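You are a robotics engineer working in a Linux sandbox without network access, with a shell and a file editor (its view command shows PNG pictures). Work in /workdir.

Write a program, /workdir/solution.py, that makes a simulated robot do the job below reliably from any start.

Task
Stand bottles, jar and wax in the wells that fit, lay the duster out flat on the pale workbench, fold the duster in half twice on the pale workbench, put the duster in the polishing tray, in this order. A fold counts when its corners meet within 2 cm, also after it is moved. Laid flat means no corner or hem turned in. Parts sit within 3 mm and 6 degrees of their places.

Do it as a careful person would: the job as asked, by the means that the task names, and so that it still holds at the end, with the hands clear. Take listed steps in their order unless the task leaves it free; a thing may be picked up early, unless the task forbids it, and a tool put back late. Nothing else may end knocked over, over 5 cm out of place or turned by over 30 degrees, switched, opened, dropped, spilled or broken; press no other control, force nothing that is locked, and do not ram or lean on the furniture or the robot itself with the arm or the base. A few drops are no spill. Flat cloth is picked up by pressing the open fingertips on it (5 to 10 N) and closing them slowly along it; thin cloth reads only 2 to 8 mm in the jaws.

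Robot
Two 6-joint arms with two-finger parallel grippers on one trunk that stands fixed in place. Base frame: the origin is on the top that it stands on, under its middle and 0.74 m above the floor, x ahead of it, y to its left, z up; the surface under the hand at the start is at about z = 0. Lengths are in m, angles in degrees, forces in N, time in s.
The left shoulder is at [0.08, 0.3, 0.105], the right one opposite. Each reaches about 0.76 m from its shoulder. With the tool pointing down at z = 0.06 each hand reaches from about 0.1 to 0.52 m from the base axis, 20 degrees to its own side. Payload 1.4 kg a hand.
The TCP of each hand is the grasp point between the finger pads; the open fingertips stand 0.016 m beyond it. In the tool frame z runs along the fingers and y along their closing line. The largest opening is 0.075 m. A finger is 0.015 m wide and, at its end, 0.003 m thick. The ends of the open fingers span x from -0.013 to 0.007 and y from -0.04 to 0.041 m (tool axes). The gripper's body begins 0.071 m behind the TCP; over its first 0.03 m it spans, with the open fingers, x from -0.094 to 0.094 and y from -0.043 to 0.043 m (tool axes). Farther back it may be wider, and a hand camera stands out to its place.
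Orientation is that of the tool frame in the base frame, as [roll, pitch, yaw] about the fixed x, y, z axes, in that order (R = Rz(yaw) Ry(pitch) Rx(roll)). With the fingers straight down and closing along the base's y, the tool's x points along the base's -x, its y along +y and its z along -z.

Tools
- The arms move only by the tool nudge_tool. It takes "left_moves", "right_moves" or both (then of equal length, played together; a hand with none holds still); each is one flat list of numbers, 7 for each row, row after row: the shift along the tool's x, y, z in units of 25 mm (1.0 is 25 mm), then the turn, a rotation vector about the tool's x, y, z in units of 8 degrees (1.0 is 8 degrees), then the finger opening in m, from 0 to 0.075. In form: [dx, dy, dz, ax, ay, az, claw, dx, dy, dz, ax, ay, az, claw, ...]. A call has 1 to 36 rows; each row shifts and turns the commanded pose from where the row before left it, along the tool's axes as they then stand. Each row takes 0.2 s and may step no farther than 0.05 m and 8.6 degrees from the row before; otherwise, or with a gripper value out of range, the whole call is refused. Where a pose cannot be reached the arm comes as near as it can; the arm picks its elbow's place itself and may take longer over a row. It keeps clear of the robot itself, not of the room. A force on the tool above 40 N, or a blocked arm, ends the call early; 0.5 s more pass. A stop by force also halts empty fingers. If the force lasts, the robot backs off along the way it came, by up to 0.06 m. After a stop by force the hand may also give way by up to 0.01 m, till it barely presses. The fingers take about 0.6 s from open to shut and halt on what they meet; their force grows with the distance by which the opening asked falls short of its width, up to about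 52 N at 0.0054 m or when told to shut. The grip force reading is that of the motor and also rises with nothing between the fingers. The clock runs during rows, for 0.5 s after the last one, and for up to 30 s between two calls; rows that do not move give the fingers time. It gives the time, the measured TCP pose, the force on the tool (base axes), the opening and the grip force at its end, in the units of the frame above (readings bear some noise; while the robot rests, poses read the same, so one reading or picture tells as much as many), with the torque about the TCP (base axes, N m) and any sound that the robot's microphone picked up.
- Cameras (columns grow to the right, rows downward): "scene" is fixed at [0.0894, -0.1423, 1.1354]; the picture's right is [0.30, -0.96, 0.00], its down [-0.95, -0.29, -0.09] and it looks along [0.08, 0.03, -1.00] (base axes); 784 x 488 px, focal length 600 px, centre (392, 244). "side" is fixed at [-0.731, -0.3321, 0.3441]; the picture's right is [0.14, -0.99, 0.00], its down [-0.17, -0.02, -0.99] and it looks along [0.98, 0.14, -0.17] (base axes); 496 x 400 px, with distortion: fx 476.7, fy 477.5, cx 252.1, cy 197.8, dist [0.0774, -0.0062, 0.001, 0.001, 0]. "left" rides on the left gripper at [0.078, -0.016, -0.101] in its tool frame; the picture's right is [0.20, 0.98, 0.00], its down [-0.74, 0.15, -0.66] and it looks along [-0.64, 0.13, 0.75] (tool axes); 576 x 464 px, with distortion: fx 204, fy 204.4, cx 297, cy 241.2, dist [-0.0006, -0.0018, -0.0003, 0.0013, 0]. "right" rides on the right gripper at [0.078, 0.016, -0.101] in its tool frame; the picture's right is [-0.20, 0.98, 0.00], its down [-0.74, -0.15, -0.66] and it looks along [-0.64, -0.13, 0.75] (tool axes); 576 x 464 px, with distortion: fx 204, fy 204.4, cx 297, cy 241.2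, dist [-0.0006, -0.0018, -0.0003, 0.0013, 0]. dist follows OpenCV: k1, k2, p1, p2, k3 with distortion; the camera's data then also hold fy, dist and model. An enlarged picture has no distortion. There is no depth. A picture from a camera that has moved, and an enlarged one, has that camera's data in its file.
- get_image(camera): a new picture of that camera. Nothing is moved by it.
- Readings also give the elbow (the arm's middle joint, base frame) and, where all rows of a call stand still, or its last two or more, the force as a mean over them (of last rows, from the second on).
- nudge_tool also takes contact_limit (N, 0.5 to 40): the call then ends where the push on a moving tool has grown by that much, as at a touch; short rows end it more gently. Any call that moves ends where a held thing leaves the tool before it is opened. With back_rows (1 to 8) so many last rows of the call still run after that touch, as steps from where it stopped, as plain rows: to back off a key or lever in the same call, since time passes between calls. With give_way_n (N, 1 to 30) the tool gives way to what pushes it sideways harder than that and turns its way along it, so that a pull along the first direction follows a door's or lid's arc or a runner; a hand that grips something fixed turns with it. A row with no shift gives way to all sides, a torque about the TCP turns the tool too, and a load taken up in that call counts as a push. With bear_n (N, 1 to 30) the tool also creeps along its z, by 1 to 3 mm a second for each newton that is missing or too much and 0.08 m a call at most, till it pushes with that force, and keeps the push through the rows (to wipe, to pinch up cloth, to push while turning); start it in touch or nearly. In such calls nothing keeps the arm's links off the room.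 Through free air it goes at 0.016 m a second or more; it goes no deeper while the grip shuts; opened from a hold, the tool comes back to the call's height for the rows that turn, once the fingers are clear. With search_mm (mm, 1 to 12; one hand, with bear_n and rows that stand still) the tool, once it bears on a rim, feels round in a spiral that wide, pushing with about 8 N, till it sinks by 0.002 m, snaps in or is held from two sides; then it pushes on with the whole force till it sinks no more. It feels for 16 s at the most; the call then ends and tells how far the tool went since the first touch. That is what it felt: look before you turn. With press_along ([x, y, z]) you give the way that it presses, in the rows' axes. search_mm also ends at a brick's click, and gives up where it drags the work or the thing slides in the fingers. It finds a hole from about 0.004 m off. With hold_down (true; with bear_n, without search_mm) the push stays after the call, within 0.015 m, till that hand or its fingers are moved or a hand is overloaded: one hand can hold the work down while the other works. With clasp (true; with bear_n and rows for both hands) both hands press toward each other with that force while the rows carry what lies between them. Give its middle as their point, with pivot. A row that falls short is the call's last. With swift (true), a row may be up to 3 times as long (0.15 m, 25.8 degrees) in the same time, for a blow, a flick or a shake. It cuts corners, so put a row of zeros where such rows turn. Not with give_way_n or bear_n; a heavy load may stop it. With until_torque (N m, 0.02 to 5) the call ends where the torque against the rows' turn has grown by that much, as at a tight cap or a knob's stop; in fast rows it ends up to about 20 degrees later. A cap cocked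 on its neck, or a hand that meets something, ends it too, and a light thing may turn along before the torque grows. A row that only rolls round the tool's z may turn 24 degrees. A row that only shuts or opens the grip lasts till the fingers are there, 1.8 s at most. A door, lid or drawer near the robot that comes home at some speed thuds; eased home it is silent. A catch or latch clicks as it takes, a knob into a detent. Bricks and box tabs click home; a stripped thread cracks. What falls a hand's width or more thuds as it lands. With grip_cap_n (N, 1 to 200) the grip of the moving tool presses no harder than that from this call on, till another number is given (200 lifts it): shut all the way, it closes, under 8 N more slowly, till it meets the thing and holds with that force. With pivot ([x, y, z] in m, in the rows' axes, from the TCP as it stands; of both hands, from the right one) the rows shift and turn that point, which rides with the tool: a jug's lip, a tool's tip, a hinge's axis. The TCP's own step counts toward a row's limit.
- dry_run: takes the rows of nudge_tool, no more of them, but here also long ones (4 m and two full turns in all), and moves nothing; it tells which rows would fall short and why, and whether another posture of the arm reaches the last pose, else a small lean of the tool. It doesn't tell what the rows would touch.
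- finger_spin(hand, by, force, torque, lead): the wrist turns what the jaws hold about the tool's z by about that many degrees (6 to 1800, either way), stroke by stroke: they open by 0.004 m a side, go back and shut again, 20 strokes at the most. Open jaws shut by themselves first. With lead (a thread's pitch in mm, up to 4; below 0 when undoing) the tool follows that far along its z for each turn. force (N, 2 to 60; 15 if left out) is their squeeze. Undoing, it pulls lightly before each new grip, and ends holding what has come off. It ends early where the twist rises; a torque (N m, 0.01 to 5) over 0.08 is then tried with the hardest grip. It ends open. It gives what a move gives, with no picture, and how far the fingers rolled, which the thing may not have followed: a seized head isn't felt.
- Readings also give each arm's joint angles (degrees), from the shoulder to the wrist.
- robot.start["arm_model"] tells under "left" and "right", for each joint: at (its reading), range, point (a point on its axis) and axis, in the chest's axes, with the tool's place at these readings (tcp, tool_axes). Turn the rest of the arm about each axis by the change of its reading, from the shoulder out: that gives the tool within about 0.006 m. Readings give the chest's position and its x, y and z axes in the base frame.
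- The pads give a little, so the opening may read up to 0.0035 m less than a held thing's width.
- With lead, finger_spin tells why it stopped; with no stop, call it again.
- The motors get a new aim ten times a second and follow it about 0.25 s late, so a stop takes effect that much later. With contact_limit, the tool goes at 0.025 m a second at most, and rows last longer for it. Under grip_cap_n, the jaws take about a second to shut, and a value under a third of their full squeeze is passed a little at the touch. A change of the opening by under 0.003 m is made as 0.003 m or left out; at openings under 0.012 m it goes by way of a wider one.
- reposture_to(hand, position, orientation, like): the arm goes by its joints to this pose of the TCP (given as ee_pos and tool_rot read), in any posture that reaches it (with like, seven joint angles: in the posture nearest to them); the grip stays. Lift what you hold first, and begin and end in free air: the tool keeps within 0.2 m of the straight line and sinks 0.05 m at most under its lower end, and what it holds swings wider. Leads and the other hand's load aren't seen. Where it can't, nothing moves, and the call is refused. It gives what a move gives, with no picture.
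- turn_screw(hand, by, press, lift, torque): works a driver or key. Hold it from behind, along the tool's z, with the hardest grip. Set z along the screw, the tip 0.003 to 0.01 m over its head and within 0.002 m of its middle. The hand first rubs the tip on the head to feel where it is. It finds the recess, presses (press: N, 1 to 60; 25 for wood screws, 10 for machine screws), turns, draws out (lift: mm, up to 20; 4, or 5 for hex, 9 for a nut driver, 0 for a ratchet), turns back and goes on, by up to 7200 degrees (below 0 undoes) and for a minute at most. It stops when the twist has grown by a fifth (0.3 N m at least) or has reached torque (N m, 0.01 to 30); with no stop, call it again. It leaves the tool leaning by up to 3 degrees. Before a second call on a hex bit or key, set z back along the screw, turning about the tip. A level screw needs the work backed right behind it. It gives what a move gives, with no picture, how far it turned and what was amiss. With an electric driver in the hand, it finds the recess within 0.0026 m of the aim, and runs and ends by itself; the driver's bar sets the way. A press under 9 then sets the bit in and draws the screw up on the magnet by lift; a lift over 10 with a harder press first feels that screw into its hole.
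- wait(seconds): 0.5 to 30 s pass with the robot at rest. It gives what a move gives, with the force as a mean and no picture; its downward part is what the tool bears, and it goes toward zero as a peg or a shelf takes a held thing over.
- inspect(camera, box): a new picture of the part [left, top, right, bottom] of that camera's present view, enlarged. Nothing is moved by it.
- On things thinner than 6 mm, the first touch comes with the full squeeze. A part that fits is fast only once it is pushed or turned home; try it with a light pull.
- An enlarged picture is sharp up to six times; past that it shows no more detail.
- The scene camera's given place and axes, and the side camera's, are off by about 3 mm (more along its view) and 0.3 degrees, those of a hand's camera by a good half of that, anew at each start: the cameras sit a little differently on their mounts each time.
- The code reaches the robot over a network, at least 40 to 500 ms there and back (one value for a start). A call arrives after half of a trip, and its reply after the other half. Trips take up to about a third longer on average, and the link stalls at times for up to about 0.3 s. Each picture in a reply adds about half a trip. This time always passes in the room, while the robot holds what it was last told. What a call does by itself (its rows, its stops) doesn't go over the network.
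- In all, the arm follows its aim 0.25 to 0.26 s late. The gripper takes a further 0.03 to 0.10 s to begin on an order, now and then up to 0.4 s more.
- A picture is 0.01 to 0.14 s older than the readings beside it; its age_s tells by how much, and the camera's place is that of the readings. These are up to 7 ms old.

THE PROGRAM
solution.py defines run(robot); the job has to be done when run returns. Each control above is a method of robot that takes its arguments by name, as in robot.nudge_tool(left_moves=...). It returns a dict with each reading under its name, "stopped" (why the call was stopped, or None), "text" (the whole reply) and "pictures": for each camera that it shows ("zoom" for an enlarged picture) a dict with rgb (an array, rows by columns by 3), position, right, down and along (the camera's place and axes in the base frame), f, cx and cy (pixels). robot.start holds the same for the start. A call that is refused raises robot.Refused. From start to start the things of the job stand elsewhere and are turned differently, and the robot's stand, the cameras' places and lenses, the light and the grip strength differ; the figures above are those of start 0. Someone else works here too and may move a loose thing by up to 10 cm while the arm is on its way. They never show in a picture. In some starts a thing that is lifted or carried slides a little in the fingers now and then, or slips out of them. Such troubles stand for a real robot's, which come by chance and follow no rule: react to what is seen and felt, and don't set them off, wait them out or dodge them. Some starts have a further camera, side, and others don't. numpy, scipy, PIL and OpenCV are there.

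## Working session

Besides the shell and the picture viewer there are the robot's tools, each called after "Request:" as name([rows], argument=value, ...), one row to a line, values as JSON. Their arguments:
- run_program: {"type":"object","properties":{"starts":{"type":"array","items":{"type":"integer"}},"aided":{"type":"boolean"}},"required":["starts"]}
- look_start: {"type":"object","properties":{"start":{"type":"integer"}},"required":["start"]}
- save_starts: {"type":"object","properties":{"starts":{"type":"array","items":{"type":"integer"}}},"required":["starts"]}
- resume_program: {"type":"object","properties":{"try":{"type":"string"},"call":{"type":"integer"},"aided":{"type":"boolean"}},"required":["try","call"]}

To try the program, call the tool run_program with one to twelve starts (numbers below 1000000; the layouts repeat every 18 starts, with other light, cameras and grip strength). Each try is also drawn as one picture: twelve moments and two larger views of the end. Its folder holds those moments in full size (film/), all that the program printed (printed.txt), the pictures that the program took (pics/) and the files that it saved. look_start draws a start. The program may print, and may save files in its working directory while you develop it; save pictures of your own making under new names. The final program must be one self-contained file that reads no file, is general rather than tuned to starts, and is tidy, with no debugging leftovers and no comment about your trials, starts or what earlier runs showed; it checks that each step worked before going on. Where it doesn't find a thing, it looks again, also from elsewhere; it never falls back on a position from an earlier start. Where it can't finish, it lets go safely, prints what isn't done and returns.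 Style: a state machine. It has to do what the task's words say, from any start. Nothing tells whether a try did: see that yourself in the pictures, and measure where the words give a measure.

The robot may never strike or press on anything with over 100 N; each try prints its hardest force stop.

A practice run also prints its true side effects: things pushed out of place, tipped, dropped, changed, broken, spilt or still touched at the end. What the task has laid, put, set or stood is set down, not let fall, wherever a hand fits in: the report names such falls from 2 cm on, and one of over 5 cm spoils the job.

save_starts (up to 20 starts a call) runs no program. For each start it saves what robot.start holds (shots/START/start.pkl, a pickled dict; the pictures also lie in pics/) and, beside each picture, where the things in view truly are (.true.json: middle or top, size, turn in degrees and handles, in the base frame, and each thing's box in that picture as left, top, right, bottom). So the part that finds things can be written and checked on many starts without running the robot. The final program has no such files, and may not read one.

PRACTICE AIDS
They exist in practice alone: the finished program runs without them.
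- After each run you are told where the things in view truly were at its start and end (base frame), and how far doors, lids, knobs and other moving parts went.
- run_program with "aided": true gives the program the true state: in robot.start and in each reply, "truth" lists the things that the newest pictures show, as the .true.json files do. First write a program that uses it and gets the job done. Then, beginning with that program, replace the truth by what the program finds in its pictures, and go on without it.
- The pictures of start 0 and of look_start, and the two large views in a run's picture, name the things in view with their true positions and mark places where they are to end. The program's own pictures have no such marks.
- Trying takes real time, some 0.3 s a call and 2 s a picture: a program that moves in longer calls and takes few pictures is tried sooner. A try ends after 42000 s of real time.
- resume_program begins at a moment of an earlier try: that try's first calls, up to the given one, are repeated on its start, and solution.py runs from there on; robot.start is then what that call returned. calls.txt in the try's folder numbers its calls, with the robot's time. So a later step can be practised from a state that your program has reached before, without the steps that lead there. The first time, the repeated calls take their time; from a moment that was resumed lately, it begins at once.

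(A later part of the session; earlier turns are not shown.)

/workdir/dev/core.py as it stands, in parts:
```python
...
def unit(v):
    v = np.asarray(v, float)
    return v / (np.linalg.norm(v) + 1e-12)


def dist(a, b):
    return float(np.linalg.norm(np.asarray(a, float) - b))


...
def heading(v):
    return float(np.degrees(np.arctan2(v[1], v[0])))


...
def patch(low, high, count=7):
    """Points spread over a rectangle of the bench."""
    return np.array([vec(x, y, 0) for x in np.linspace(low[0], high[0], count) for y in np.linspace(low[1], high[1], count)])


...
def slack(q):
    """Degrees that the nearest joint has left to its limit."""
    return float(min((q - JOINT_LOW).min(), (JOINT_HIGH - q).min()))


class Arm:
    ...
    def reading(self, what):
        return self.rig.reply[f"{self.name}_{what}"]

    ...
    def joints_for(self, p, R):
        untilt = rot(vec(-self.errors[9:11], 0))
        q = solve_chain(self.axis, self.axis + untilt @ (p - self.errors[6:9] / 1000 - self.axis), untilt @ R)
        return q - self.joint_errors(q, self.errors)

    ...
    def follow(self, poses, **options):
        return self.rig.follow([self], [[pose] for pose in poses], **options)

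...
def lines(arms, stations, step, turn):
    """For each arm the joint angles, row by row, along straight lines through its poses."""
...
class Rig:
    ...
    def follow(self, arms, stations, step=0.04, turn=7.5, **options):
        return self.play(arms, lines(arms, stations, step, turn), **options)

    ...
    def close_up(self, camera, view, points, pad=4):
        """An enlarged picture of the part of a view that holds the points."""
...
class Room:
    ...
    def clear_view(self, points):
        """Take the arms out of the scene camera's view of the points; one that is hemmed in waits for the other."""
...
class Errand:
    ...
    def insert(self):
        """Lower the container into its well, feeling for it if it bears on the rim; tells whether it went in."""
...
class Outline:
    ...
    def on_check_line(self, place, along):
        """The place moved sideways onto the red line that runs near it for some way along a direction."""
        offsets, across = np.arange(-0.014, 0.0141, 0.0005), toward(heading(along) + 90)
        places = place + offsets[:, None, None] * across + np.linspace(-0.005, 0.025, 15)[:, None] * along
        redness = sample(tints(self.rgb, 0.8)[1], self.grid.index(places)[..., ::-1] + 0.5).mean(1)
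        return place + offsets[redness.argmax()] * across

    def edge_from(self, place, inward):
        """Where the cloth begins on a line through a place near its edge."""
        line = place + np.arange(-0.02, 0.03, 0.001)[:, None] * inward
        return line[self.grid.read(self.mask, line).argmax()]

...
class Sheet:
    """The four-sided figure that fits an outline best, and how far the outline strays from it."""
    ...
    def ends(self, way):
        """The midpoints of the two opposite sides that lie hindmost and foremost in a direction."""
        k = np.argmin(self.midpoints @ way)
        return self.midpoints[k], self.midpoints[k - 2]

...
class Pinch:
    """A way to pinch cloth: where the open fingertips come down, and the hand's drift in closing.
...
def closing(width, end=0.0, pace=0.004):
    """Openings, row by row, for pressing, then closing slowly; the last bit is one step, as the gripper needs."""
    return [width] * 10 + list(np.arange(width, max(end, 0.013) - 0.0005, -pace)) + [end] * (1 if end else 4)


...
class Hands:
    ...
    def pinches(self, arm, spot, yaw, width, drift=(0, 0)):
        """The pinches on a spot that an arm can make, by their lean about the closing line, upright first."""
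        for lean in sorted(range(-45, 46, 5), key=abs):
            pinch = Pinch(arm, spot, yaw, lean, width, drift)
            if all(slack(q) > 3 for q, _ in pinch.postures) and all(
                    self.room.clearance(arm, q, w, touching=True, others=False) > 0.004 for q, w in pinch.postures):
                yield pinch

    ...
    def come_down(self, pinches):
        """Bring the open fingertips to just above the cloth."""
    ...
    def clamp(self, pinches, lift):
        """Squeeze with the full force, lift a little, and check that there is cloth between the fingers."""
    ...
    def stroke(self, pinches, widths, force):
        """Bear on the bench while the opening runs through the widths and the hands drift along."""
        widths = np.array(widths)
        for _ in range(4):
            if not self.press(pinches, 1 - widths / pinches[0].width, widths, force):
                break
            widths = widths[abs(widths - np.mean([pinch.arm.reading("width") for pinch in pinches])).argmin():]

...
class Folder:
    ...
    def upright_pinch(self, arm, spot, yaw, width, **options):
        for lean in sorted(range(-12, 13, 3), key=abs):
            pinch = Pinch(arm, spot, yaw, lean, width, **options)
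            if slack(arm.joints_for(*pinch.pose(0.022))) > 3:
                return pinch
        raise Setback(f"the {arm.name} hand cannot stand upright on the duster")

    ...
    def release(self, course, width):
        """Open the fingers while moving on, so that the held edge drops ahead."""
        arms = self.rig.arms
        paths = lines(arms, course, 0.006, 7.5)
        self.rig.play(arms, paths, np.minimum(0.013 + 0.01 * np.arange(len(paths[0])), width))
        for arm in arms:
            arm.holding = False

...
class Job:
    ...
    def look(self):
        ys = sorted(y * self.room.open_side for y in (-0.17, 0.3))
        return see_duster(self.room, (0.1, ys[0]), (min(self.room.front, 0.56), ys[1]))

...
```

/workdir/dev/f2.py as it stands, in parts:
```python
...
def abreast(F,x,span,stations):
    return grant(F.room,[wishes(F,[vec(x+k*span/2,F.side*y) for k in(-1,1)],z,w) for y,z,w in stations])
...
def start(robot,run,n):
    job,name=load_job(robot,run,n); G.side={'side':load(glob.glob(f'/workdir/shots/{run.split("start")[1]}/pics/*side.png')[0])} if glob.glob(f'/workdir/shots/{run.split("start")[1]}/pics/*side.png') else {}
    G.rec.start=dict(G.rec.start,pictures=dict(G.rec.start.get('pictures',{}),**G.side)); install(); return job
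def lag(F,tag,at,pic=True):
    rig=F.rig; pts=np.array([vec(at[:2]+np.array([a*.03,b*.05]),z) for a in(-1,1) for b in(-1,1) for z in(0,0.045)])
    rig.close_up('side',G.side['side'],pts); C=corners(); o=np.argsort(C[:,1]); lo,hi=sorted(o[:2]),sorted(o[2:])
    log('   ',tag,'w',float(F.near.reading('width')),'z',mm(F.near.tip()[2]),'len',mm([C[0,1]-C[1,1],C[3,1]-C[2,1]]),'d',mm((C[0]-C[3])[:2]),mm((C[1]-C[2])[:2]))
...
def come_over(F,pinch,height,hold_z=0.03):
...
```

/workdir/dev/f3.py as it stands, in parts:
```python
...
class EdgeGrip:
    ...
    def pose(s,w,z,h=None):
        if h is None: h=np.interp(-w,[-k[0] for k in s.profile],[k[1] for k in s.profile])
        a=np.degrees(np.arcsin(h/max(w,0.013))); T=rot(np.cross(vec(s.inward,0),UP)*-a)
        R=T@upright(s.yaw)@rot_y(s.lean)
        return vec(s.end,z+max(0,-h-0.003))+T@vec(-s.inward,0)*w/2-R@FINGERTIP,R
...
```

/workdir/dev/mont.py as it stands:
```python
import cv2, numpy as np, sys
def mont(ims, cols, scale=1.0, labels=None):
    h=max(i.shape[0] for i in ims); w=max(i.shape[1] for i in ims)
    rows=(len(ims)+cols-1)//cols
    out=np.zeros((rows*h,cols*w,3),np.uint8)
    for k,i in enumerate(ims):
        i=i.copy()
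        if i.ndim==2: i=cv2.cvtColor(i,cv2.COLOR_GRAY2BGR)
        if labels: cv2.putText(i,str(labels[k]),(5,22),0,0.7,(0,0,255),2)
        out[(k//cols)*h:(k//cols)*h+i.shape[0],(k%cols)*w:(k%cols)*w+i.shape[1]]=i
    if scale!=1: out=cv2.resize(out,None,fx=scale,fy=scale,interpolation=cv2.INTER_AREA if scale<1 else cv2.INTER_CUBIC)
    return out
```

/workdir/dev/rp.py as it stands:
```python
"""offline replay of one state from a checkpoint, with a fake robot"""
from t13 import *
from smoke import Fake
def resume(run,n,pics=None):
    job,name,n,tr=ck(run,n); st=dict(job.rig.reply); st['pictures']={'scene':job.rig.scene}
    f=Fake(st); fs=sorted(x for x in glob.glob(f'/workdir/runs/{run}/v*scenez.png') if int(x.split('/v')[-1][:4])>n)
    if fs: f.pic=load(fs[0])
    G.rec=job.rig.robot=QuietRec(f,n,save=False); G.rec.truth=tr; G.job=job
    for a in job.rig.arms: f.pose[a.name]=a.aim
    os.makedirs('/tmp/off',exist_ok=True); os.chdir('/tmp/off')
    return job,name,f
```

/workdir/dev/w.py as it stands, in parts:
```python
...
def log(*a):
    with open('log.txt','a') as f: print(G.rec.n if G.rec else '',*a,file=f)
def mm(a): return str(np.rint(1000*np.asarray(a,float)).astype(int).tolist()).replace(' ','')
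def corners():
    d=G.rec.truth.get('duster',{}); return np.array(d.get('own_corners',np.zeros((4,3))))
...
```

```bash
cd /workdir && cat parts/60_cloth.py dev/w.py dev/f2.py dev/dry.py
```

```text
# ------------------------------------------------------------ seeing the duster

SIDE = 0.356


class Tip:
    """A pointed place of the duster's outline, with the directions of its two flanks."""

    def __init__(self, index, place, rays):
        self.index, self.place, self.rays = index, place, rays
        self.inward = heading(rays[0] + rays[1])
        self.angle = abs(wrap(heading(rays[0]) - heading(rays[1])))


class Stretch:
    """A fairly straight part of the outline between two tips, and how well it lies along the weave."""

    def __init__(self, ends, outward, bulge, along_weave):
        self.ends, self.outward, self.bulge, self.along_weave = ends, outward, bulge, along_weave
        self.length = dist(ends[0].place, ends[1].place)
        self.middle = (ends[0].place + ends[1].place) / 2
        self.merit = (min(self.length, 0.34) / 0.1 + 2 * along_weave - bulge / 0.02
                      - sum(abs(tip.angle - 90) for tip in ends) / 60 - max(self.length - 0.37, 0) / 0.03)


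class Outline:
    """The duster as one picture shows it, laid out on the bench."""

    def __init__(self, cam, grid, searched, blocked, level=0.003):
        self.grid, places = grid, grid.places()
        self.rgb, seen = grid.picture(cam, level)
        self.seen = seen & (sample(blocked, project(cam, np.dstack([places, 0 * seen]))) == 0)
        cloth = (yellower_than_wood(self.rgb, self.seen) > 0.23) & seen & searched
        labels, _ = ndimage.label(ndimage.binary_opening(cloth, iterations=2))
        self.mask = ndimage.binary_fill_holes(labels == 1 + np.argmax(np.bincount(labels.ravel(), minlength=2)[1:]))
        self.share = self.mask.sum() * grid.cell ** 2 / SIDE ** 2
        if self.share < 0.015:
            raise Setback("the duster is not to be seen")
        contour = max(cv2.findContours(self.mask.astype(np.uint8), cv2.RETR_EXTERNAL, cv2.CHAIN_APPROX_NONE)[0], key=len)
        self.rim = grid.place(contour[:, 0, ::-1])
        self.cells = places[self.mask]
        self.middle = self.cells.mean(0)
        self.depth = ndimage.distance_transform_edt(self.mask) * grid.cell
        self.in_view = grid.read(ndimage.binary_erosion(self.seen, iterations=int(0.008 / grid.cell)), self.rim)

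    def tips(self):
        """The outline's pointed places that lie in plain view."""
        disc = np.hypot(*(np.indices((41, 41)) - 20)) * self.grid.cell < 0.025
        angles = 360 * self.grid.read(cv2.filter2D(self.mask.astype(np.float32), -1, disc / disc.sum()), self.rim) - 8
        tips = []
        for k in np.flatnonzero((angles == ndimage.minimum_filter1d(angles, 31, mode="wrap")) & (angles < 145) & self.in_view):
            flanks = [self.rim[(k + way * np.arange(5, 28)) % len(self.rim)] for way in (1, -1)]
            middles = [flank.mean(0) for flank in flanks]
            rays = [np.linalg.svd(flank - middle)[2][0] for flank, middle in zip(flanks, middles)]
            rays = [ray * np.sign(ray @ (middle - self.rim[k])) for ray, middle in zip(rays, middles)]
            apex = middles[0] + rays[0] * np.linalg.lstsq(np.transpose(rays), middles[1] - middles[0], rcond=None)[0][0]
            if all(dist(self.rim[k], tip.place) > 0.015 for tip in tips):
                tips.append(Tip(k, apex if dist(apex, self.rim[k]) < 0.007 else self.rim[k], rays))
        return tips

    def weave(self):
        """For each cell, the strength of the red check line through it times e to the 4i(its heading)."""
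        red = tints(self.rgb, 1.2)[1]
        xx, xy, yy = (cv2.Sobel(red, cv2.CV_32F, 2 - k, k, ksize=5) for k in (2, 1, 0))
        bend = (xx - yy + 2j * xy)[self.mask]
        strength = np.minimum(abs(bend), np.maximum(-(xx + yy)[self.mask], 0)) * (self.depth[self.mask] > 0.006)
        return np.maximum(strength - 2 * np.median(abs(bend)), 0) * np.exp(2j * np.angle(bend))

    def stretches(self):
        weave, found = self.weave(), []
        for a, b in itertools.permutations(self.tips(), 2):
            along, length = unit(b.place - a.place), dist(a.place, b.place)
            across = np.array([-along[1], along[0]])
            bulge = abs((np.roll(self.rim, -a.index, 0)[:(b.index - a.index) % len(self.rim) + 1] - a.place) @ across).max()
            if length > 0.11 and bulge < 0.06:
                run, depth = ((self.cells - a.place) @ np.column_stack([along, across])).T
                lines = weave[(run > 0) & (run < length) & (abs(depth) < 0.06)]
                match = (lines.sum() * np.exp(-4j * np.radians(heading(along)))).real / (abs(lines).sum() + 1e-9)
                found.append(Stretch((a, b), across * np.sign((a.place - self.middle) @ across), bulge, match))
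        return found

    def on_check_line(self, place, along):
        """The place moved sideways onto the red line that runs near it for some way along a direction."""
        offsets, across = np.arange(-0.014, 0.0141, 0.0005), toward(heading(along) + 90)
        places = place + offsets[:, None, None] * across + np.linspace(-0.005, 0.025, 15)[:, None] * along
        redness = sample(tints(self.rgb, 0.8)[1], self.grid.index(places)[..., ::-1] + 0.5).mean(1)
        return place + offsets[redness.argmax()] * across

    def edge_from(self, place, inward):
        """Where the cloth begins on a line through a place near its edge."""
        line = place + np.arange(-0.02, 0.03, 0.001)[:, None] * inward
        return line[self.grid.read(self.mask, line).argmax()]

    def spot(self, tip, yaw, width):
        """The place nearest to a tip where both open fingers come down on cloth, or None."""
        near = self.cells[np.linalg.norm(self.cells - tip.place, axis=1) < 0.06]
        soles = np.array([side * width / 2 * toward(yaw + 90) + end * 0.005 * toward(yaw) for side in (-1, 1) for end in (-1, 1)])
        near = near[self.grid.read(self.depth, near[:, None] + soles).min(1) > 0.008]
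        return near[np.linalg.norm(near - tip.place, axis=1).argmin()] if len(near) else None


class Sheet:
    """The four-sided figure that fits an outline best, and how far the outline strays from it."""

    def __init__(self, outline):
        rim = outline.rim
        centre, self.size, turn = cv2.minAreaRect(rim.astype(np.float32))
        corners = cv2.boxPoints((centre, self.size, turn)).astype(float)
        for _ in range(2):
            sides = []
            for a, b in zip(corners, np.roll(corners, -1, 0)):
                run, off = (rim - a) @ unit(b - a) / dist(a, b), (rim - a) @ toward(heading(b - a) + 90)
                near = rim[(run > 0.08) & (run < 0.92) & (abs(off) < 0.04)]
                line = cv2.fitLine((1000 * (near if len(near) > 10 else np.array([a, b]))).astype(np.float32), cv2.DIST_L1, 0, 0.01, 0.01)
                dx, dy, x, y = line.ravel()
                sides.append(vec(-dy, dx, (dy * x - dx * y) / 1000))
            crossings = np.cross(np.roll(sides, 1, 0), sides)
            corners = crossings[:, :2] / crossings[:, 2:]
        self.corners, following = corners, np.roll(corners, -1, 0)
        self.lengths = np.linalg.norm(following - corners, axis=1)
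        self.midpoints = (corners + following) / 2
        border = np.vstack([corners + (following - corners) * t for t in np.linspace(0, 1, 100)])
        gaps = np.linalg.norm(border[:, None] - rim, axis=2)
        self.stray = max(gaps.min(0).max(), gaps.min(1).max())
        self.whole, self.middle = outline.in_view.all(), corners.mean(0)

    def ends(self, way):
        """The midpoints of the two opposite sides that lie hindmost and foremost in a direction."""
        k = np.argmin(self.midpoints @ way)
        return self.midpoints[k], self.midpoints[k - 2]

    def fits(self, long, short, under, over, stray):
        """Whether it is a rectangle of these sides, within so much under and over, and the outline keeps to it."""
        excess = np.sort(self.lengths) - [short, short, long, long]
        return bool(self.whole and excess.min() > -under and excess.max() < over and self.stray < stray)


def outline_in(room, cam, low, high, cell=0.0015, level=0.003):
    """The outline of the duster within a rectangle of the bench, or None."""
    grid = Grid(low, high, cell)
    cells = np.dstack([grid.places(), np.full(grid.shape, level)]).reshape(-1, 3)
    behind = [hidden_by(cells, cam["position"], t.foot, t.radius + 0.007, t.height + 0.004) for t in room.tray.containers]
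    searched = ((cells[:, 0] < room.front + 0.04) & ~np.any(behind, 0)).reshape(grid.shape)
    blocked = room.arm_mask(cam) if cam["position"][2] > OVERHEAD else finger_mask(cam["rgb"])
    try:
        return Outline(cam, grid, searched, blocked, level)
    except Setback:
        return None


def search_duster(room):
    """The duster's rough outline, sought over all the bench: from above, past the arms, then with the hand cameras."""
    rig, bench = room.rig, ((-0.1, -0.9), (0.75, 0.9), 0.004, 0.015)

    def views():
        yield rig.picture("scene")
        room.clear_view(np.vstack([patch((0.1, y - 0.15), (0.45, y + 0.15)) for y in (-0.55, 0.55)]))
        yield rig.picture("scene")
        for y, arm in itertools.product((0.55, 0.1), rig.arms):
            yield look_at(room, arm, patch((0.1, arm.side * y - 0.15), (0.45, arm.side * y + 0.15)))

    for cam in views():
        outline = outline_in(room, cam, *bench)
        if outline:
            return outline
    raise Setback("the duster is not to be seen")


def see_duster(room, low, high, level=0.003):
    """The duster's outline, from an enlarged picture of where it should lie, or else of where it is found."""
    rig, low, high = room.rig, vec(low), vec(high)
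    for _ in range(3):
        room.clear_view(patch(low, high))
        cam = rig.close_up("scene", rig.scene, patch(low - 0.03, high + 0.03))
        room.survey(cam)
        outline = outline_in(room, cam, low - 0.03, high + 0.03, level=level)
        rim = (outline or search_duster(room)).rim
        if outline and outline.in_view.all():
            return outline
        covered = outline and (rim.min(0) > low).all() and (rim.max(0) < high).all()
        low, high = rim.min(0) - 0.04, rim.max(0) + 0.04
        if covered:
            break
    arm = rig.arms[0 if rim[:, 1].mean() > 0 else 1]
    other = outline_in(room, look_at(room, arm, patch(low, high)), low - 0.03, high + 0.03, level=level)
    if other and (other.in_view.all() or not outline):
        return other
    if not outline:
        raise Setback("the duster is not to be seen")
    return outline
"""dev wrapper round the real program: logs, overlays, checkpoints"""
from h import *
import core
from core import *
import traceback
class G: rec=None; job=None; t0=time.time(); stop=None
def log(*a):
    with open('log.txt','a') as f: print(G.rec.n if G.rec else '',*a,file=f)
def mm(a): return str(np.rint(1000*np.asarray(a,float)).astype(int).tolist()).replace(' ','')
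def corners():
    d=G.rec.truth.get('duster',{}); return np.array(d.get('own_corners',np.zeros((4,3))))
def gaps():
    C=corners(); return [int(1000*dist(C[i],C[j])) for i,j in itertools.combinations(range(4),2)]
class QuietRec(Rec):
    def __getattr__(s,name):
        if name.startswith('__'): raise AttributeError(name)
        def call(**k):
            rep=getattr(s.r,name)(**k); s.n+=1; s.note(rep); s.last=rep
            if s.save and name in('get_image','inspect'):
                c=list(rep['pictures'].values())[0]; f=f"v{s.n:04d}_{k['camera']}{'z' if name=='inspect' else ''}"
                cv2.imwrite(f+'.png',c['rgb'][...,::-1])
                json.dump({**{a:(b.tolist() if hasattr(b,'tolist') else b) for a,b in c.items() if a!='rgb'},'truth':rep.get('truth'),'r':s.readings},open(f+'.json','w'))
            if name in('nudge_tool','wait'):
                odd=[l for l in rep['text'].split('\n') if l.strip() and not l.startswith(('clock','left_','right_','chest','left joints','right joints','stops so far'))]
                if odd: log('   !',' | '.join(odd)[:260])
                s.readings={a:b for a,b in rep.items() if a.startswith(('left','right'))}
            return rep
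        return call
def wrap_fn(owner,name,after=None,before=None):
    f=getattr(owner,name)
    def g(*a,**k):
        if before: before(*a,**k)
        r=f(*a,**k)
        if after: after(r,*a,**k)
        return r
    g.__name__=name; setattr(owner,name,g)
def overlay(o,*a,**k):
    d=G.rec.truth.get('duster',{}); g=o.grid; im=o.rgb[::-1,::-1,::-1].copy()
    def uv(q): i=g.index(q); return (int(g.shape[1]-1-i[1]),int(g.shape[0]-1-i[0]))
    for k,q in enumerate(d.get('own_corners',[])): cv2.circle(im,uv(q),3,(255,0,0),1); cv2.putText(im,str(k),uv(q),0,0.5,(255,0,0),1)
    for t in o.tips(): cv2.line(im,uv(t.place),uv(t.place+0.02*toward(t.inward)),(0,0,255),1)
    try: s=Sheet(o); fit=f'{mm(s.lengths)} stray {1000*s.stray:.0f} whole {int(s.whole)}'
    except Exception as e: fit=repr(e)
    G.last=(f'o{G.rec.n:04d}.png',im,uv); cv2.imwrite(G.last[0],im)
    log('see',mm(corners()),d.get('lies_open'),'top',d.get('top_z'),'share %.2f'%o.share,fit,gaps())
def note_take(H,P,*a,**k):
    C=corners(); log('take',[(p.arm.name[0],mm(p.spot),int(p.yaw),p.lean,'c%d:%d'%(np.linalg.norm(C[:,:2]-p.spot,axis=1).argmin(),1000*np.linalg.norm(C[:,:2]-p.spot,axis=1).min())) for p in P])
    if hasattr(G,'last'):
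        f,im,uv=G.last
        for p in P:
            a,b=(uv(p.spot+k*p.width/2*toward(p.yaw+90)) for k in(1,-1)); cv2.line(im,a,b,(0,150,0) if p.arm.side>0 else (150,0,150),2)
        cv2.imwrite(f,im)
def install():
    wrap_fn(core,'see_duster',overlay)
    wrap_fn(Hands,'take',lambda r,H,P,*a,**k:log('  widths',[p.arm.reading('width') for p in P]),note_take)
    wrap_fn(Spreader,'lay_outward',before=lambda s,p:log('  outward span %.3f turn %d'%(p.span,p.turn)))
    wrap_fn(Spreader,'lay_inward',before=lambda s,p,*g:log('  inward',*g,'span %.3f turn %d'%(p.span,p.turn)))
    wrap_fn(Errand,'run',before=lambda e:log('errand',e.thing.name,e.arm.name,e.lean,np.round(e.yaws),len(e.stops)))
    wrap_fn(Errand,'insert',lambda r,e:log('  insert',r,mm(e.arm.pose()[0]-e.pose(e.room.tray.well(e.thing),0)[0]),e.arm.reading('width')))
    wrap_fn(Container,'fit_top',lambda r,t,cam,l,top:log('  top',mm(r[0]-top[:2]),'%.2f'%r[1]) if cam['position'][2]<0.5 else 0)
    wrap_fn(core,'find_containers',lambda r,room:log('wells',[mm((t.foot-room.tray.well(t))[:2]) for t in room.tray.containers],mm(room.tray.middle),'%.0f'%room.tray.yaw))
    wrap_fn(core,'slide_tray',lambda r,room,g,*a:log('slid',mm(room.tray.middle),'%.0f'%room.tray.yaw,'front %.3f'%room.front))
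    def peek(tag):
        def f(r,F,*a,**k):
            rig=F.rig; at=np.mean([a.tip() for a in rig.arms if a.tip()[2]<0.25],0)
            pts=np.array([vec(at[:2]+[a*.13,b*.13],z) for a in(-1,1) for b in(-1,1) for z in(0,at[2]+0.03)])
            if 'side' in G.rec.start['pictures']: rig.close_up('side',G.rec.start['pictures']['side'],pts)
            else: rig.close_up('scene',rig.scene,pts)
            log(' ',tag,[a.reading('width') for a in rig.arms],[mm(a.tip()) for a in rig.arms],mm(corners()),gaps())
        return f
    for n in('ruck','grip_hem'): wrap_fn(Folder,n,peek(n))
    wrap_fn(Folder,'release',peek('released'),lambda F,*a:peek('laid')(0,F))
    wrap_fn(Hands,'push',before=lambda H,P:log('push',[(mm(p.spot),mm(p.drift[:2]),p.yaw,p.lean) for p in P]))
    wrap_fn(Spreader,'toss',before=lambda *a:log('toss'))
    for name in STATES:
        def make(name,f=getattr(Job,name)):
            def g(job):
                G.job=job; rec=job.rig.robot; job.rig.robot=None
                pickle.dump((job,name,rec.n,rec.truth),open(f'ck{rec.n:04d}.pkl','wb')); job.rig.robot=rec
                log('==',name,'t=%.0f wall %.0f cpu %.0f'%(rec.clock,time.time()-G.t0,time.process_time()))
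                if name==G.stop: return 'done'
                try: return f(job)
                except Exception as e:
                    log('  XX',repr(e),'<',' < '.join(fr.name for fr in traceback.extract_tb(e.__traceback__)[::-1] if fr.name!='g')); raise
            g.__name__=name; return g
        setattr(Job,name,make(name))
def fresh(robot,stop=None,**limits):
    for k,v in limits.items(): STATES[k]=(v,STATES[k][1])
    G.rec=QuietRec(robot); G.stop=stop; install(); core.run(G.rec); log('end')
def load_job(robot,run,n):
    job,name,n,tr=pickle.load(open(f'/workdir/runs/{run}/ck{n:04d}.pkl','rb')); G.rec=job.rig.robot=QuietRec(robot,n); G.rec.truth=tr; G.job=job
    return job,name
def go(job,state,stop=None,**limits):
    """the program's own loop from a state on"""
    G.stop=stop; entered=dict.fromkeys(STATES,0)
    while state!='done':
        entered[state]+=1
        if entered[state]>limits.get(state,STATES[state][0]): log('limit',state); break
        try: state=getattr(job,state)()
        except (Setback,G.rec.r.Refused) as t: job.let_go()
    log('end')
from w import *
def peek(F,tag,at,size=0.2,top=0.06):
    rig=F.rig; pts=np.array([vec(at[:2]+np.array([a*.11,b*size]),z) for a in(-1,1) for b in(-1,1) for z in(0,top)])
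    if 'side' in G.side: rig.close_up('side',G.side['side'],pts)
    else: rig.close_up('scene',rig.scene,pts)
    log(' ',tag,[float(a.reading('width')) for a in rig.arms],[mm(a.tip()) for a in rig.arms],mm(corners()),gaps())
GIVE=(3,10,4)
def ridge(F,outline,gather=0.07,bias=0.0,force=7,end=0.09):
    sheet=Sheet(outline); right,left=sheet.ends(vec(0,1)); along=unit(left-right); middle=sheet.middle+bias*toward(heading(along)-90)
    P=F.hands.together(*(F.hands.pinches(arm,middle+arm.side*(end+gather/2)*along,heading(along)-90,OPEN,-arm.side*gather/2*along) for arm in F.rig.arms))
    log('ridge',[(mm(p.spot),p.lean) for p in P])
    F.hands.come_down(P)
    steps=np.linspace(0,1,9); F.hands.press(P,vec([0]*9,steps,1,1),None,force)
    peek(F,'pushed',middle)
    F.rig.rise(F.rig.arms,0.07); peek(F,'left',middle)
def wishes(F,spots,z,w,yaw=0): return [Wish(arm,vec(spots[arm is F.near],z),upright(yaw),w,GIVE) for arm in F.rig.arms]
def straddle(F,outline,z=0.02,bias=0.0):
    sheet=Sheet(outline); closed,loose=sheet.ends(vec(1,0)); across=unit(loose-closed); off=vec(0,bias*F.side); arms=F.rig.arms
    spots=[closed+0.022*across+off,loose-0.019*across+off]
    course=grant(F.room,[wishes(F,spots,h,OPEN,heading(across)) for h in(z,0.045,0.07,0.09)])[::-1]
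    log('straddle',mm(spots))
    for arm,pose in zip(arms,course[0]): F.room.travel(arm,arm.joints_for(*pose),OPEN)
    F.rig.follow(arms,course[1:3],step=0.015); F.rig.settle(arms,course[2])
    F.rig.follow(arms,course[3:],step=0.01); F.rig.settle(arms,course[3]); peek(F,'down',sheet.middle)
    F.rig.hold(arms,vec(np.arange(0.069,0.0125,-0.007),0,0,0),12); F.rig.hold(arms,rows=2,grip_cap_n=40); F.rig.hold(arms,grip_cap_n=200); peek(F,'shut',sheet.middle)
    for a in arms: a.holding=True
    return spots
def abreast(F,x,span,stations):
    return grant(F.room,[wishes(F,[vec(x+k*span/2,F.side*y) for k in(-1,1)],z,w) for y,z,w in stations])
def lay(F,spots,L=0.15):
    (x,y),span=np.mean(spots,0)*[1,F.side],dist(*spots)+0.003; arms=F.rig.arms
    lift=[(y,z,0) for z in(0.04,0.08,0.13,L+0.025)]
    lay=[(y,z,0) for y,z in((0.1,L+0.025),(0.18,L+0.022),(0.265,L+0.018),(0.26,L+0.003),(0.17,L-0.022),(0.11,0.09),(0.06,0.045),(0.025,0.015))]
    leave=[(0.01,0.02,0.03),(-0.02,0.022,0.03),(-0.045,0.028,0.03),(-0.05,0.07,0.03)]
    course=abreast(F,x,span,lift+lay+leave)
    F.hands.run(arms,lines(arms,course[:4]+course[3:4]*3,0.02,7.5)); peek(F,'hang',vec(x,y*F.side),0.12,0.2)
    F.hands.run(arms,lines(arms,course[4:7]+course[6:7]*3,0.025,7.5)); peek(F,'out',vec(x,0.25*F.side),0.12,0.2)
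    F.hands.run(arms,lines(arms,course[7:9],0.015,7.5)); peek(F,'touch',vec(x,0.2*F.side),0.12,0.16)
    F.hands.run(arms,lines(arms,course[9:-4],0.02,7.5))
    F.release(course[-4:],0.03)
def start(robot,run,n):
    job,name=load_job(robot,run,n); G.side={'side':load(glob.glob(f'/workdir/shots/{run.split("start")[1]}/pics/*side.png')[0])} if glob.glob(f'/workdir/shots/{run.split("start")[1]}/pics/*side.png') else {}
    G.rec.start=dict(G.rec.start,pictures=dict(G.rec.start.get('pictures',{}),**G.side)); install(); return job
def lag(F,tag,at,pic=True):
    rig=F.rig; pts=np.array([vec(at[:2]+np.array([a*.03,b*.05]),z) for a in(-1,1) for b in(-1,1) for z in(0,0.045)])
    rig.close_up('side',G.side['side'],pts); C=corners(); o=np.argsort(C[:,1]); lo,hi=sorted(o[:2]),sorted(o[2:])
    log('   ',tag,'w',float(F.near.reading('width')),'z',mm(F.near.tip()[2]),'len',mm([C[0,1]-C[1,1],C[3,1]-C[2,1]]),'d',mm((C[0]-C[3])[:2]),mm((C[1]-C[2])[:2]))
def trial(F,spot,yaw,ends,force,z,pace=0.005):
    H,arm=F.hands,F.near; log('trial',mm(spot),ends,force,z); p=F.upright_pinch(arm,spot,yaw,OPEN)
    if arm.tip()[2]>0.1: F.come_over(p,0.014)
    else: arm.hold(OPEN,2); arm.follow([p.pose(0.014)]); arm.settle(*p.pose(0.014))
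    arm.follow([p.pose(0.006)],step=0.008); lag(F,'before',spot)
    for end in ends:
        arm.hold(OPEN,3); H.stroke([p],closing(OPEN,end,pace),force); arm.follow([p.pose(z)]*2,step=0.008); lag(F,'stroke',spot)
    ws=vec(np.arange(end-0.008,0.013,-0.008),0,0,0); arm.hold(ws,len(ws)); arm.hold(rows=2,grip_cap_n=40); arm.hold(grip_cap_n=200); lag(F,'shut',spot)
    arm.follow([p.pose(0.06)],step=0.015); lag(F,'up',vec(spot,0)); arm.follow([p.pose(0.012)],step=0.015)
    for k,w in enumerate((0.025,0.025,0.03)):
        arm.follow([p.pose(0.014)]); arm.hold(w,2); arm.follow([p.pose(0.005)],step=0.008); H.stroke([p],[w]*7+list(np.arange(w,OPEN,0.007))+[OPEN]*2,6)
    arm.follow([p.pose(0.03)],step=0.015); lag(F,'undone',spot)
def come_over(F,pinch,height,hold_z=0.03):
    arm,other,pose=pinch.arm,F.rig.other(pinch.arm),pinch.pose(height)
    ws=[Wish(arm,vec(pinch.spot,0.065),pinch.R,pinch.width,(10,10,10))]
    if other.holding:
        place=vec(other.tip()[:2],hold_z)
        aside=grant(F.room,[[Wish(other,place,upright(other.attitude[0]),give=(3,10,3)),Wish(arm,vec(pinch.spot,0.008),pose[1],pinch.width,FIXED)]])[0][0]
        log('   aside',ang(aside[1])); other.follow([aside],step=0.015); other.settle(*aside); ws.append(Wish(other,place,aside[1],give=FIXED))
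    F.room.travel(arm,arm.joints_for(*grant(F.room,[ws])[0][0]),pinch.width)
    arm.follow([pose],step=0.015); arm.settle(*pose)
def ang(Rm):
    yaw=heading(Rm[:,1])-90; roll=np.degrees(np.arcsin(Rm[2,1])); z=rot_z(-yaw)@Rm[:,2]
    return 'yaw%4d roll%4d lean%4d'%(yaw,roll,np.degrees(np.arctan2(z[0],-z[2])))
def ruck2(F,p,ends,z):
    H,arm=F.hands,p.arm; come_over(F,p,0.016); arm.follow([p.pose(0.006)],step=0.008); lag(F,'before',p.spot)
    for k,end in enumerate(ends):
        if k: arm.follow([p.pose(0.018)]*2,step=0.008); arm.hold(OPEN,3); arm.follow([p.pose(0.007)],step=0.008)
        H.stroke([p],closing(OPEN,end,0.005),8); lag(F,'stroke',p.spot)
    arm.follow([p.pose(z+0.005)]*2,step=0.008); lag(F,'raised',p.spot)
    arm.hold(0.0,3); H.clamp([p],0.0); lag(F,'shut',p.spot); log('   w',[float(a.reading('width')) for a in F.rig.arms])
def take2(F,o,ends_e,ends_c,z=0.018,bias=0.0,lean_c=0):
    closed,loose=Sheet(o).ends(vec(1,0)); v=unit(loose-closed); off=vec(0,bias*F.side)
    spots=[closed+0.022*v+off,loose-0.018*v+off]
    ruck2(F,F.upright_pinch(F.near,spots[1],heading(v),OPEN),ends_e,z)
    ruck2(F,Pinch(F.far,spots[0],heading(v),lean_c,OPEN),ends_c,z)
    return spots
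def strokes(F,p,ends):
    H,arm=F.hands,p.arm; arm.follow([p.pose(0.006)],step=0.008)
    for k,end in enumerate(ends):
        if k: arm.follow([p.pose(0.018)]*2,step=0.008); arm.hold(OPEN,3); arm.follow([p.pose(0.007)],step=0.008)
        H.stroke([p],closing(OPEN,end,0.005),8); lag(F,'stroke',p.spot); log('     tip',mm(arm.tip()),mm(corners()[:,:2]))
def shut(F,p,z,lean):
    arm=p.arm; q=Pinch(arm,p.spot,p.yaw,lean,OPEN)
    arm.follow([p.pose(z+0.005),q.pose(z+0.002)],step=0.008); arm.settle(*q.pose(z))
    for k in range(4):
        arm.hold(vec(0.013,0,0,0),4); F.hands.clamp([q],0.0); lag(F,'shut',p.spot); log('     w',[float(a.reading('width')) for a in F.rig.arms],mm(arm.tip()),mm(corners()[:,:2]))
        if arm.reading('width')<0.005: break
        arm.hold(0.025,2); arm.follow([(q.pose(z)[0]+[0,0.005*(-1)**k,0],q.pose(z)[1])])
def take3(F,o,ends_e,ends_c,z=0.018,bias=0.0,lean_e=-42,lean_c=10,lean_c2=30):
    closed,loose=Sheet(o).ends(vec(1,0)); v=unit(loose-closed); off=vec(0,bias*F.side)
    spots=[closed+0.022*v+off,loose-0.018*v+off]
    p=F.upright_pinch(F.near,spots[1],heading(v),OPEN); F.come_over(p,0.016); strokes(F,p,ends_e); shut(F,p,z,lean_e)
    p=Pinch(F.far,spots[0],heading(v),lean_c,OPEN); arm=F.far
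    log('   gaps',[mm(F.room.clearance(arm,arm.joints_for(*p.pose(h)),OPEN,touching=True)) for h in(0,0.03,0.065)],mm(F.room.clearance(F.near,F.near.motor_joints(),0,touching=True,others=False)))
    ws=[Wish(arm,vec(p.spot,0.065),p.R,OPEN,(10,10,10)),Wish(F.near,F.near.tip(),F.near.pose()[1],give=FIXED)]
    F.room.travel(arm,arm.joints_for(*grant(F.room,[ws])[0][0]),OPEN); arm.follow([p.pose(0.016)],step=0.015); arm.settle(*p.pose(0.016))
    strokes(F,p,ends_c); shut(F,p,z,lean_c2)
    return spots
def shut(F,p,z):
    arm=p.arm; arm.follow([p.pose(z+0.005)]*2,step=0.008)
    for k in range(4):
        ws=vec(np.arange(arm.width-0.004,0.0125,-0.004),0,0,0); arm.hold(ws,len(ws)); F.hands.clamp([p],0.0); lag(F,'shut',p.spot); log('     w',[float(a.reading('width')) for a in F.rig.arms],mm(arm.tip()),mm(corners()[:,:2]))
        if arm.reading('width')<0.005: break
        arm.hold(0.025,2); arm.follow([(p.pose(z+0.005)[0]+[0,0.005*(-1)**k,0],p.pose(z)[1])])
def take3(F,o,ends_e,ends_c,z=0.018,bias=0.0,lean_c=20):
    closed,loose=Sheet(o).ends(vec(1,0)); v=unit(loose-closed); off=vec(0,bias*F.side)
    spots=[closed+0.022*v+off,loose-0.018*v+off]
    p=F.upright_pinch(F.near,spots[1],heading(v),OPEN); F.come_over(p,0.016); strokes(F,p,ends_e); shut(F,p,z)
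    p=Pinch(F.far,spots[0],heading(v),lean_c,OPEN); arm=F.far
    aside=grant(F.room,[[Wish(F.near,vec(spots[1],0.025),upright(heading(v)),give=(3,10,3)),Wish(arm,vec(p.spot,0.012),p.R,OPEN,FIXED)]])[0][0]
    log('   aside',ang(aside[1])); F.near.follow([aside],step=0.015); F.near.settle(*aside)
    held=Wish(F.near,vec(spots[1],0.025),aside[1],give=FIXED)
    way=[c[0] for c in grant(F.room,[[Wish(arm,vec(p.spot-[0,dy*F.side],h),p.R,OPEN,(10,10,10)),held] for dy,h in((0,0.05),(0.03,0.07),(0.08,0.09))])][::-1]
    F.room.travel(arm,arm.joints_for(*way[0]),OPEN); arm.follow(way[1:]+[p.pose(0.018)],step=0.015); arm.settle(*p.pose(0.018)); lag(F,'over',p.spot); peek(F,'over',p.spot+[0.07,0])
    strokes(F,p,ends_c); shut(F,p,z)
    return spots
"""run solution.py against the fake robot from a checkpoint"""
from rp import *
import f2,runpy
def start(robot,run,n):
    job,name,f=resume(run,n); G.side={'side':job.rig.scene}; G.rec.start['pictures']={'scene':job.rig.scene}; install(); return job
f2.start=start
if os.path.exists('/tmp/off/log.txt'): os.remove('/tmp/off/log.txt')
t=time.time(); runpy.run_path('/workdir/solution.py')['run'](None); print('%.0f s cpu, %d rows'%(time.time()-t,G.rec.r.rows))
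```

```bash
cd /workdir && cat solution.py; cat dev/f4.py; cat dev/mv.py; cat dev/h.py | head -60; ls runs/085_start9/*.pkl | tail -12
```

```text
import sys; sys.path.insert(0,'/workdir/dev')
import f2
from f3 import *
def run(robot):
    job=f2.start(robot,'085_start9',330); F=job.folder
    o=job.look(); c=[(0.041,-0.002),(0.028,-0.002),(0.013,0.004)]
    fold2(F,o,c,[(0.041,-0.002),(0.028,-0.002),(0.013,0.001)],0.032,0.032,0.018)
    job.look()
from f2 import *
def tent(F,p,end,z,tag,force=8,pics=True,repress=0):
    H,arm=F.hands,p.arm; L=(lambda t:lag(F,tag+t,p.spot)) if pics else (lambda t:0)
    F.come_over(p,0.017); arm.follow([p.pose(0.0065)],step=0.008)
    H.stroke([p],closing(p.width,end,0.0045),force); L('stroke')
    arm.follow([p.pose(z+0.008)]*2,step=0.008); arm.settle(*p.pose(z)); L('raised')
    ws=vec(np.arange(arm.width-0.005,0.0125,-0.005)); arm.hold(ws,len(ws)); L('13')
    arm.hold(0.0,3); H.clamp([p],0.0); L('shut'); log('     ',tag,[float(a.reading('width')) for a in F.rig.arms],mm(arm.tip()),mm(corners()))
def fold2(F,o,end_m=0.048,end_c=0.044,w_c=0.07,z=0.008,pk=peek,shake=0,pics=True):
    arms=F.rig.arms; closed,loose=Sheet(o).ends(vec(1,0)); v=unit(loose-closed)
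    M=o.on_check_line(loose-0.018*v,-v); C=o.on_check_line(closed+0.022*v,v); log('M,C',mm(M),mm(C),'mid',mm(loose),mm(closed))
    outer,inner=F.upright_pinch(F.near,M,heading(v),OPEN),F.upright_pinch(F.far,C,heading(v),w_c)
    (x,y),span=(M+C)/2*[1,F.side],dist(M,C)+0.003
    lift=[(y,z,0) for z in(0.04,0.08,0.13,0.185)]
    out=[(0.1,0.185,0),(0.18,0.183,0),(0.265,0.18,0)]
    lay=[(0.26,0.165,0),(0.17,0.135,0),(0.11,0.09,0),(0.06,0.045,0),(0.025,0.015,0)]
    leave=[(0.01,0.018,0.03),(-0.01,0.02,0.03),(-0.03,0.028,0.03),(-0.035,0.07,0.03)]
    course=F.abreast(x,span,lift+out+lay+leave,STEADY)
    tent(F,outer,end_m,z,'M',pics=pics); tent(F,inner,end_c,z,'C',pics=pics)
    F.hands.run(arms,lines(arms,course[:4]+course[3:4]*3,0.02,7.5)); pk(F,'hang',vec(x,y*F.side),0.12,0.2)
    if shake: F.hands.shake(arms,shake); pk(F,'shaken',vec(x,y*F.side),0.12,0.2)
    F.hands.run(arms,lines(arms,course[4:7]+course[6:7]*3,0.025,7.5)); pk(F,'out',vec(x,0.25*F.side),0.12,0.2)
    F.hands.run(arms,lines(arms,course[7:9],0.015,7.5)); pk(F,'touch',vec(x,0.2*F.side),0.12,0.16)
    F.hands.run(arms,lines(arms,course[9:-4],0.02,7.5))
    F.release(course[-4:],0.03)
import sys,glob,os; sys.path.insert(0,'/workdir/dev')
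from mont import *
run=sys.argv[1]; pat=sys.argv[2] if len(sys.argv)>2 else 'v*'; cols=int(sys.argv[3]) if len(sys.argv)>3 else 3; sc=float(sys.argv[4]) if len(sys.argv)>4 else 0.6
fs=[]
for r in sorted(glob.glob(f'/workdir/runs/{run}')):
  for p in pat.split(','): fs+=sorted(glob.glob(f'{r}/{p}.png')+glob.glob(f'{r}/{p}.jpg'))
a=int(sys.argv[5]) if len(sys.argv)>5 else 0; b=int(sys.argv[6]) if len(sys.argv)>6 else 40
print(len(fs)); fs=fs[a:b]
cv2.imwrite('/workdir/view/m.png',mont([cv2.imread(f) for f in fs],cols,sc,[(f.split('/')[3].split('start')[1]+':' if '*' in run else '')+os.path.basename(f)[:-4] for f in fs]))
"""dev harness: counting wrapper, checkpoints, picture dumps"""
import sys,pickle,json,glob,os,time; sys.path.insert(0,'/workdir/dev')
import numpy as np, cv2
np.set_printoptions(precision=3,suppress=True,linewidth=170)
class Rec:
    def __init__(s,robot,n=0,save=True):
        s.r=robot; s.n=n; s.start=robot.start; s.Refused=robot.Refused; s.truth={}; s.save=save; s.clock=0; s.readings=None; s.note(robot.start)
    def note(s,rep):
        for t in rep.get('truth') or []:
            if t['name'] not in s.truth or ('centre' in t)==('centre' in s.truth[t['name']]): s.truth[t['name']]=t
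        s.clock=rep.get('clock',getattr(s,'clock',0))
    def __getattr__(s,name):
        if name.startswith('__'): raise AttributeError(name)
        def call(**k):
            rep=getattr(s.r,name)(**k); s.n+=1; s.note(rep); s.last=rep
            if s.save and name in('get_image','inspect'):
                c=list(rep['pictures'].values())[0]; f=f"v{s.n:04d}_{k['camera']}{'z' if name=='inspect' else ''}"
                cv2.imwrite(f+'.png',c['rgb'][...,::-1])
                json.dump({**{a:(b.tolist() if hasattr(b,'tolist') else b) for a,b in c.items() if a!='rgb'},'truth':rep.get('truth'),'r':getattr(s,'readings',None)},open(f+'.json','w'))
            if name in('nudge_tool','wait'):
                odd=[l for l in rep['text'].split('\n') if l.strip() and not l.startswith(('clock','left_','right_','chest','left joints','right joints','stops so far'))]
                if odd: print(f'   !{s.n}',' | '.join(odd)[:330])
            if name in('nudge_tool','wait'): s.readings={a:b for a,b in rep.items() if a.startswith(('left','right'))}
            return rep
        return call
def checkpoint(rig,obj,tag=''):
    rec=rig.robot; rig.robot=None
    pickle.dump((rig,obj,rec.n,rec.truth),open(f'ck{rec.n:04d}.pkl','wb')); rig.robot=rec; print('CK',rec.n,tag,'t=%.0f'%rec.clock)
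def restore(robot,run,n):
    rig,obj,n,tr=pickle.load(open(f'/workdir/runs/{run}/ck{n:04d}.pkl','rb')); rig.robot=Rec(robot,n); rig.robot.truth=tr; return rig,obj
def load(f):
    c=json.load(open(f[:-4]+'.json')); c['rgb']=cv2.imread(f)[...,::-1].copy()
    for k in('position','right','down','along'): c[k]=np.array(c[k])
    return c
runs/085_start9/ck0480.pkl
runs/085_start9/ck0505.pkl
runs/085_start9/ck0508.pkl
runs/085_start9/ck0521.pkl
runs/085_start9/ck0560.pkl
runs/085_start9/ck0563.pkl
runs/085_start9/ck0565.pkl
runs/085_start9/ck0566.pkl
runs/085_start9/ck0587.pkl
runs/085_start9/ck0604.pkl
runs/085_start9/ck0633.pkl
runs/085_start9/ck0653.pkl
```

```bash
cd /workdir
cat > dev/f5.py <<'E'
from f2 import *
def top_view(F,tag,at):
    rig=F.rig; pts=np.array([vec(at[:2]+np.array([a*.07,b*.09]),0) for a in(-1,1) for b in(-1,1)])
    rig.close_up('scene',rig.scene,pts)
def retract(F,edge,v,by,w=0.05,inset=0.007,force=7,pics=True):
    H,arm=F.hands,F.near
    opts=[p for yaw in(-90,90) for p in H.pinches(arm,edge-(inset+w/2)*v,heading(v)+yaw*arm.side,w,-v*w/2)]
    p=min(opts,key=lambda p:abs(p.lean)); log('retract',mm(p.spot),p.yaw,p.lean)
    H.come_down([p]); H.stroke([p],closing(w,w-by,0.003),force)
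    if pics: lag(F,'retracted',edge)
    arm.follow([p.pose(0.05,by/w)],step=0.012)
    if pics: lag(F,'left',edge)
def pinch(F,p,tag,pics=True):
    H,arm=F.hands,p.arm; F.come_over(p,0.017); arm.follow([p.pose(0.007)],step=0.008)
    if pics: lag(F,tag+'over',p.spot)
    H.stroke([p],closing(p.width),7); H.clamp([p],0.008)
    if pics: lag(F,tag+'shut',p.spot)
    log('     ',tag,p.lean,[float(a.reading('width')) for a in F.rig.arms],mm(arm.tip()),mm(corners()))
def leaned(F,arm,spot,yaw,w,liked):
    for lean in sorted(range(-30,31,2),key=lambda l:abs(l-liked)):
        p=Pinch(arm,spot,yaw,lean,w)
        if slack(arm.joints_for(*p.pose(0.022)))>3: return p
def lay(F,M,C,pk=peek,L=0.16):
    arms=F.rig.arms; (x,y),span=(M+C)/2*[1,F.side],dist(M,C)+0.003
    lift=[(y,z,0) for z in(0.04,0.08,0.13,L+0.025)]
    out=[(0.1,L+0.025,0),(0.18,L+0.023,0),(0.265,L+0.02,0)]
    lay=[(0.26,L+0.005,0),(0.17,L-0.025,0),(0.11,0.09,0),(0.06,0.045,0),(0.025,0.015,0)]
    leave=[(0.01,0.018,0.03),(-0.01,0.02,0.03),(-0.03,0.028,0.03),(-0.035,0.07,0.03)]
    course=F.abreast(x,span,lift+out+lay+leave,STEADY)
    def go():
        F.hands.run(arms,lines(arms,course[:4]+course[3:4]*3,0.02,7.5)); pk(F,'hang',vec(x,y*F.side),0.12,0.2)
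        F.hands.run(arms,lines(arms,course[4:7]+course[6:7]*3,0.025,7.5)); pk(F,'out',vec(x,0.25*F.side),0.12,0.2)
        F.hands.run(arms,lines(arms,course[7:9],0.015,7.5)); pk(F,'touch',vec(x,0.2*F.side),0.12,0.16)
        F.hands.run(arms,lines(arms,course[9:-4],0.02,7.5))
        F.release(course[-4:],0.03)
    return go
def fold2(F,o,by=0.018,inset=0.004,lean=0,pk=peek,pics=True):
    closed,loose=Sheet(o).ends(vec(1,0)); v=unit(loose-closed)
    E=o.edge_from(o.on_check_line(loose-0.012*v,-v)+0.012*v,-v); C=o.on_check_line(closed+0.015*v,v); M=E-inset*v
    log('E,C',mm(E),mm(C),'mid',mm(loose),mm(closed))
    outer,inner=leaned(F,F.near,M,heading(v),PINCH,lean),F.upright_pinch(F.far,C,heading(v),PINCH)
    go=lay(F,M,C,pk)
    retract(F,E,v,by,pics=pics)
    if pics:
        F.room.clear_view(patch(E-0.06,E+0.06)); top_view(F,'top',E)
    pinch(F,outer,'M',pics); pinch(F,inner,'C',False)
    go()
E
cat > solution.py <<'E'
import sys; sys.path.insert(0,'/workdir/dev')
import f2
from f5 import *
def run(robot):
    job=f2.start(robot,'085_start9',330); F=job.folder
    fold2(F,job.look())
    job.look()
E
dev/py dev/dry.py; cat /tmp/off/log.txt | cut -c1-200
```

```text
6 s cpu, 341 rows
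333 see [[374,205,1],[373,-152,1],[374,-155,4],[374,199,6]] 0.51 top 0.006 share 0.50 [353,176,356,176] stray 5 whole 1 [357, 360, 7, 4, 351, 354]
333 E,C [379,23] [218,25] mid [379,26] [204,25]
333 retract [347,23] -89.60756997453083 0
338     retracted w 0.032 z 7 len [357,354] d [0,6] [-1,3]
340     left w 0.032 z 50 len [357,354] d [0,6] [-1,3]
346     Mover w 0.05 z 7 len [357,354] d [0,6] [-1,3]
350     Mshut w 0.0019 z 15 len [357,354] d [0,6] [-1,3]
350       M 0 [0.0019, 0.02] [375,23,15] [[374,205,1],[373,-152,1],[374,-155,4],[374,199,6]]
357       C 0 [0.0019, 0.0019] [218,25,15] [[374,205,1],[373,-152,1],[374,-155,4],[374,199,6]]
359   hang [0.0019, 0.0019] ['[377,24,185]', '[217,24,185]'] [[374,205,1],[373,-152,1],[374,-155,4],[374,199,6]] [357, 360, 7, 4, 351, 354]
361   out [0.0019, 0.0019] ['[377,265,180]', '[217,265,180]'] [[374,205,1],[373,-152,1],[374,-155,4],[374,199,6]] [357, 360, 7, 4, 351, 354]
363   touch [0.0019, 0.0019] ['[377,170,135]', '[217,170,135]'] [[374,205,1],[373,-152,1],[374,-155,4],[374,199,6]] [357, 360, 7, 4, 351, 354]
365   laid [0.0019, 0.0019] ['[377,25,15]', '[217,25,15]'] [[374,205,1],[373,-152,1],[374,-155,4],[374,199,6]] [357, 360, 7, 4, 351, 354]
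367   released [np.float64(0.03), np.float64(0.03)] ['[377,-35,70]', '[217,-35,70]'] [[374,205,1],[373,-152,1],[374,-155,4],[374,199,6]] [357, 360, 7, 4, 351, 354]
370 see [[374,205,1],[373,-152,1],[374,-155,4],[374,199,6]] 0.51 top 0.006 share 0.50 [353,176,356,176] stray 5 whole 1 [357, 360, 7, 4, 351, 354]
```

Request:
resume_program(try="085_start9", call=330, aided=true)

```text
start 9: the program ran to its end; ended at 721 s after 50 calls; force stops 0; side effects: none; picture: runs/099_start9/film.png
truly, at the start (base frame, m): polishing tray middle [0.243, -0.012, 0.014], turned 29.0 degrees; shellac bottle middle [0.284, 0.028, 0.054], turned 29.0 degrees; oil bottle middle [0.244, -0.119, 0.046], turned 29.0 degrees; pumice jar middle [0.323, -0.065, 0.034], turned 29.0 degrees; wax stick middle [0.201, -0.029, 0.044], turned 29.0 degrees; duster middle [0.294, 0.571, 0.017], its own corners [[0.241, 0.458, 0.001], [0.215, 0.587, 0.001], [0.411, 0.645, 0.001], [0.406, 0.59, 0.001]], 27% lying open; pale workbench top [0.16, 0.345, 0.0], turned -90.0 degrees; polishing tray top [0.26, -0.043, 0.006], turned 29.0 degrees
truly, at the end (base frame, m): polishing tray middle [0.279, -0.295, 0.014], turned 90.0 degrees; shellac bottle middle [0.162, -0.38, 0.054], turned 61.0 degrees; oil bottle middle [0.162, -0.325, 0.046], turned 78.0 degrees; pumice jar middle [0.162, -0.265, 0.034], turned 86.0 degrees; wax stick middle [0.162, -0.205, 0.044], turned 97.0 degrees; duster middle [0.295, 0.094, 0.004], its own corners [[0.381, 0.183, 0.001], [0.382, 0.172, 0.001], [0.388, 0.162, 0.001], [0.376, 0.173, 0.007]], 26% lying open; pale workbench top [0.16, 0.345, 0.0], turned -90.0 degrees; polishing tray top [0.315, -0.295, 0.006], turned 90.0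 degrees
```

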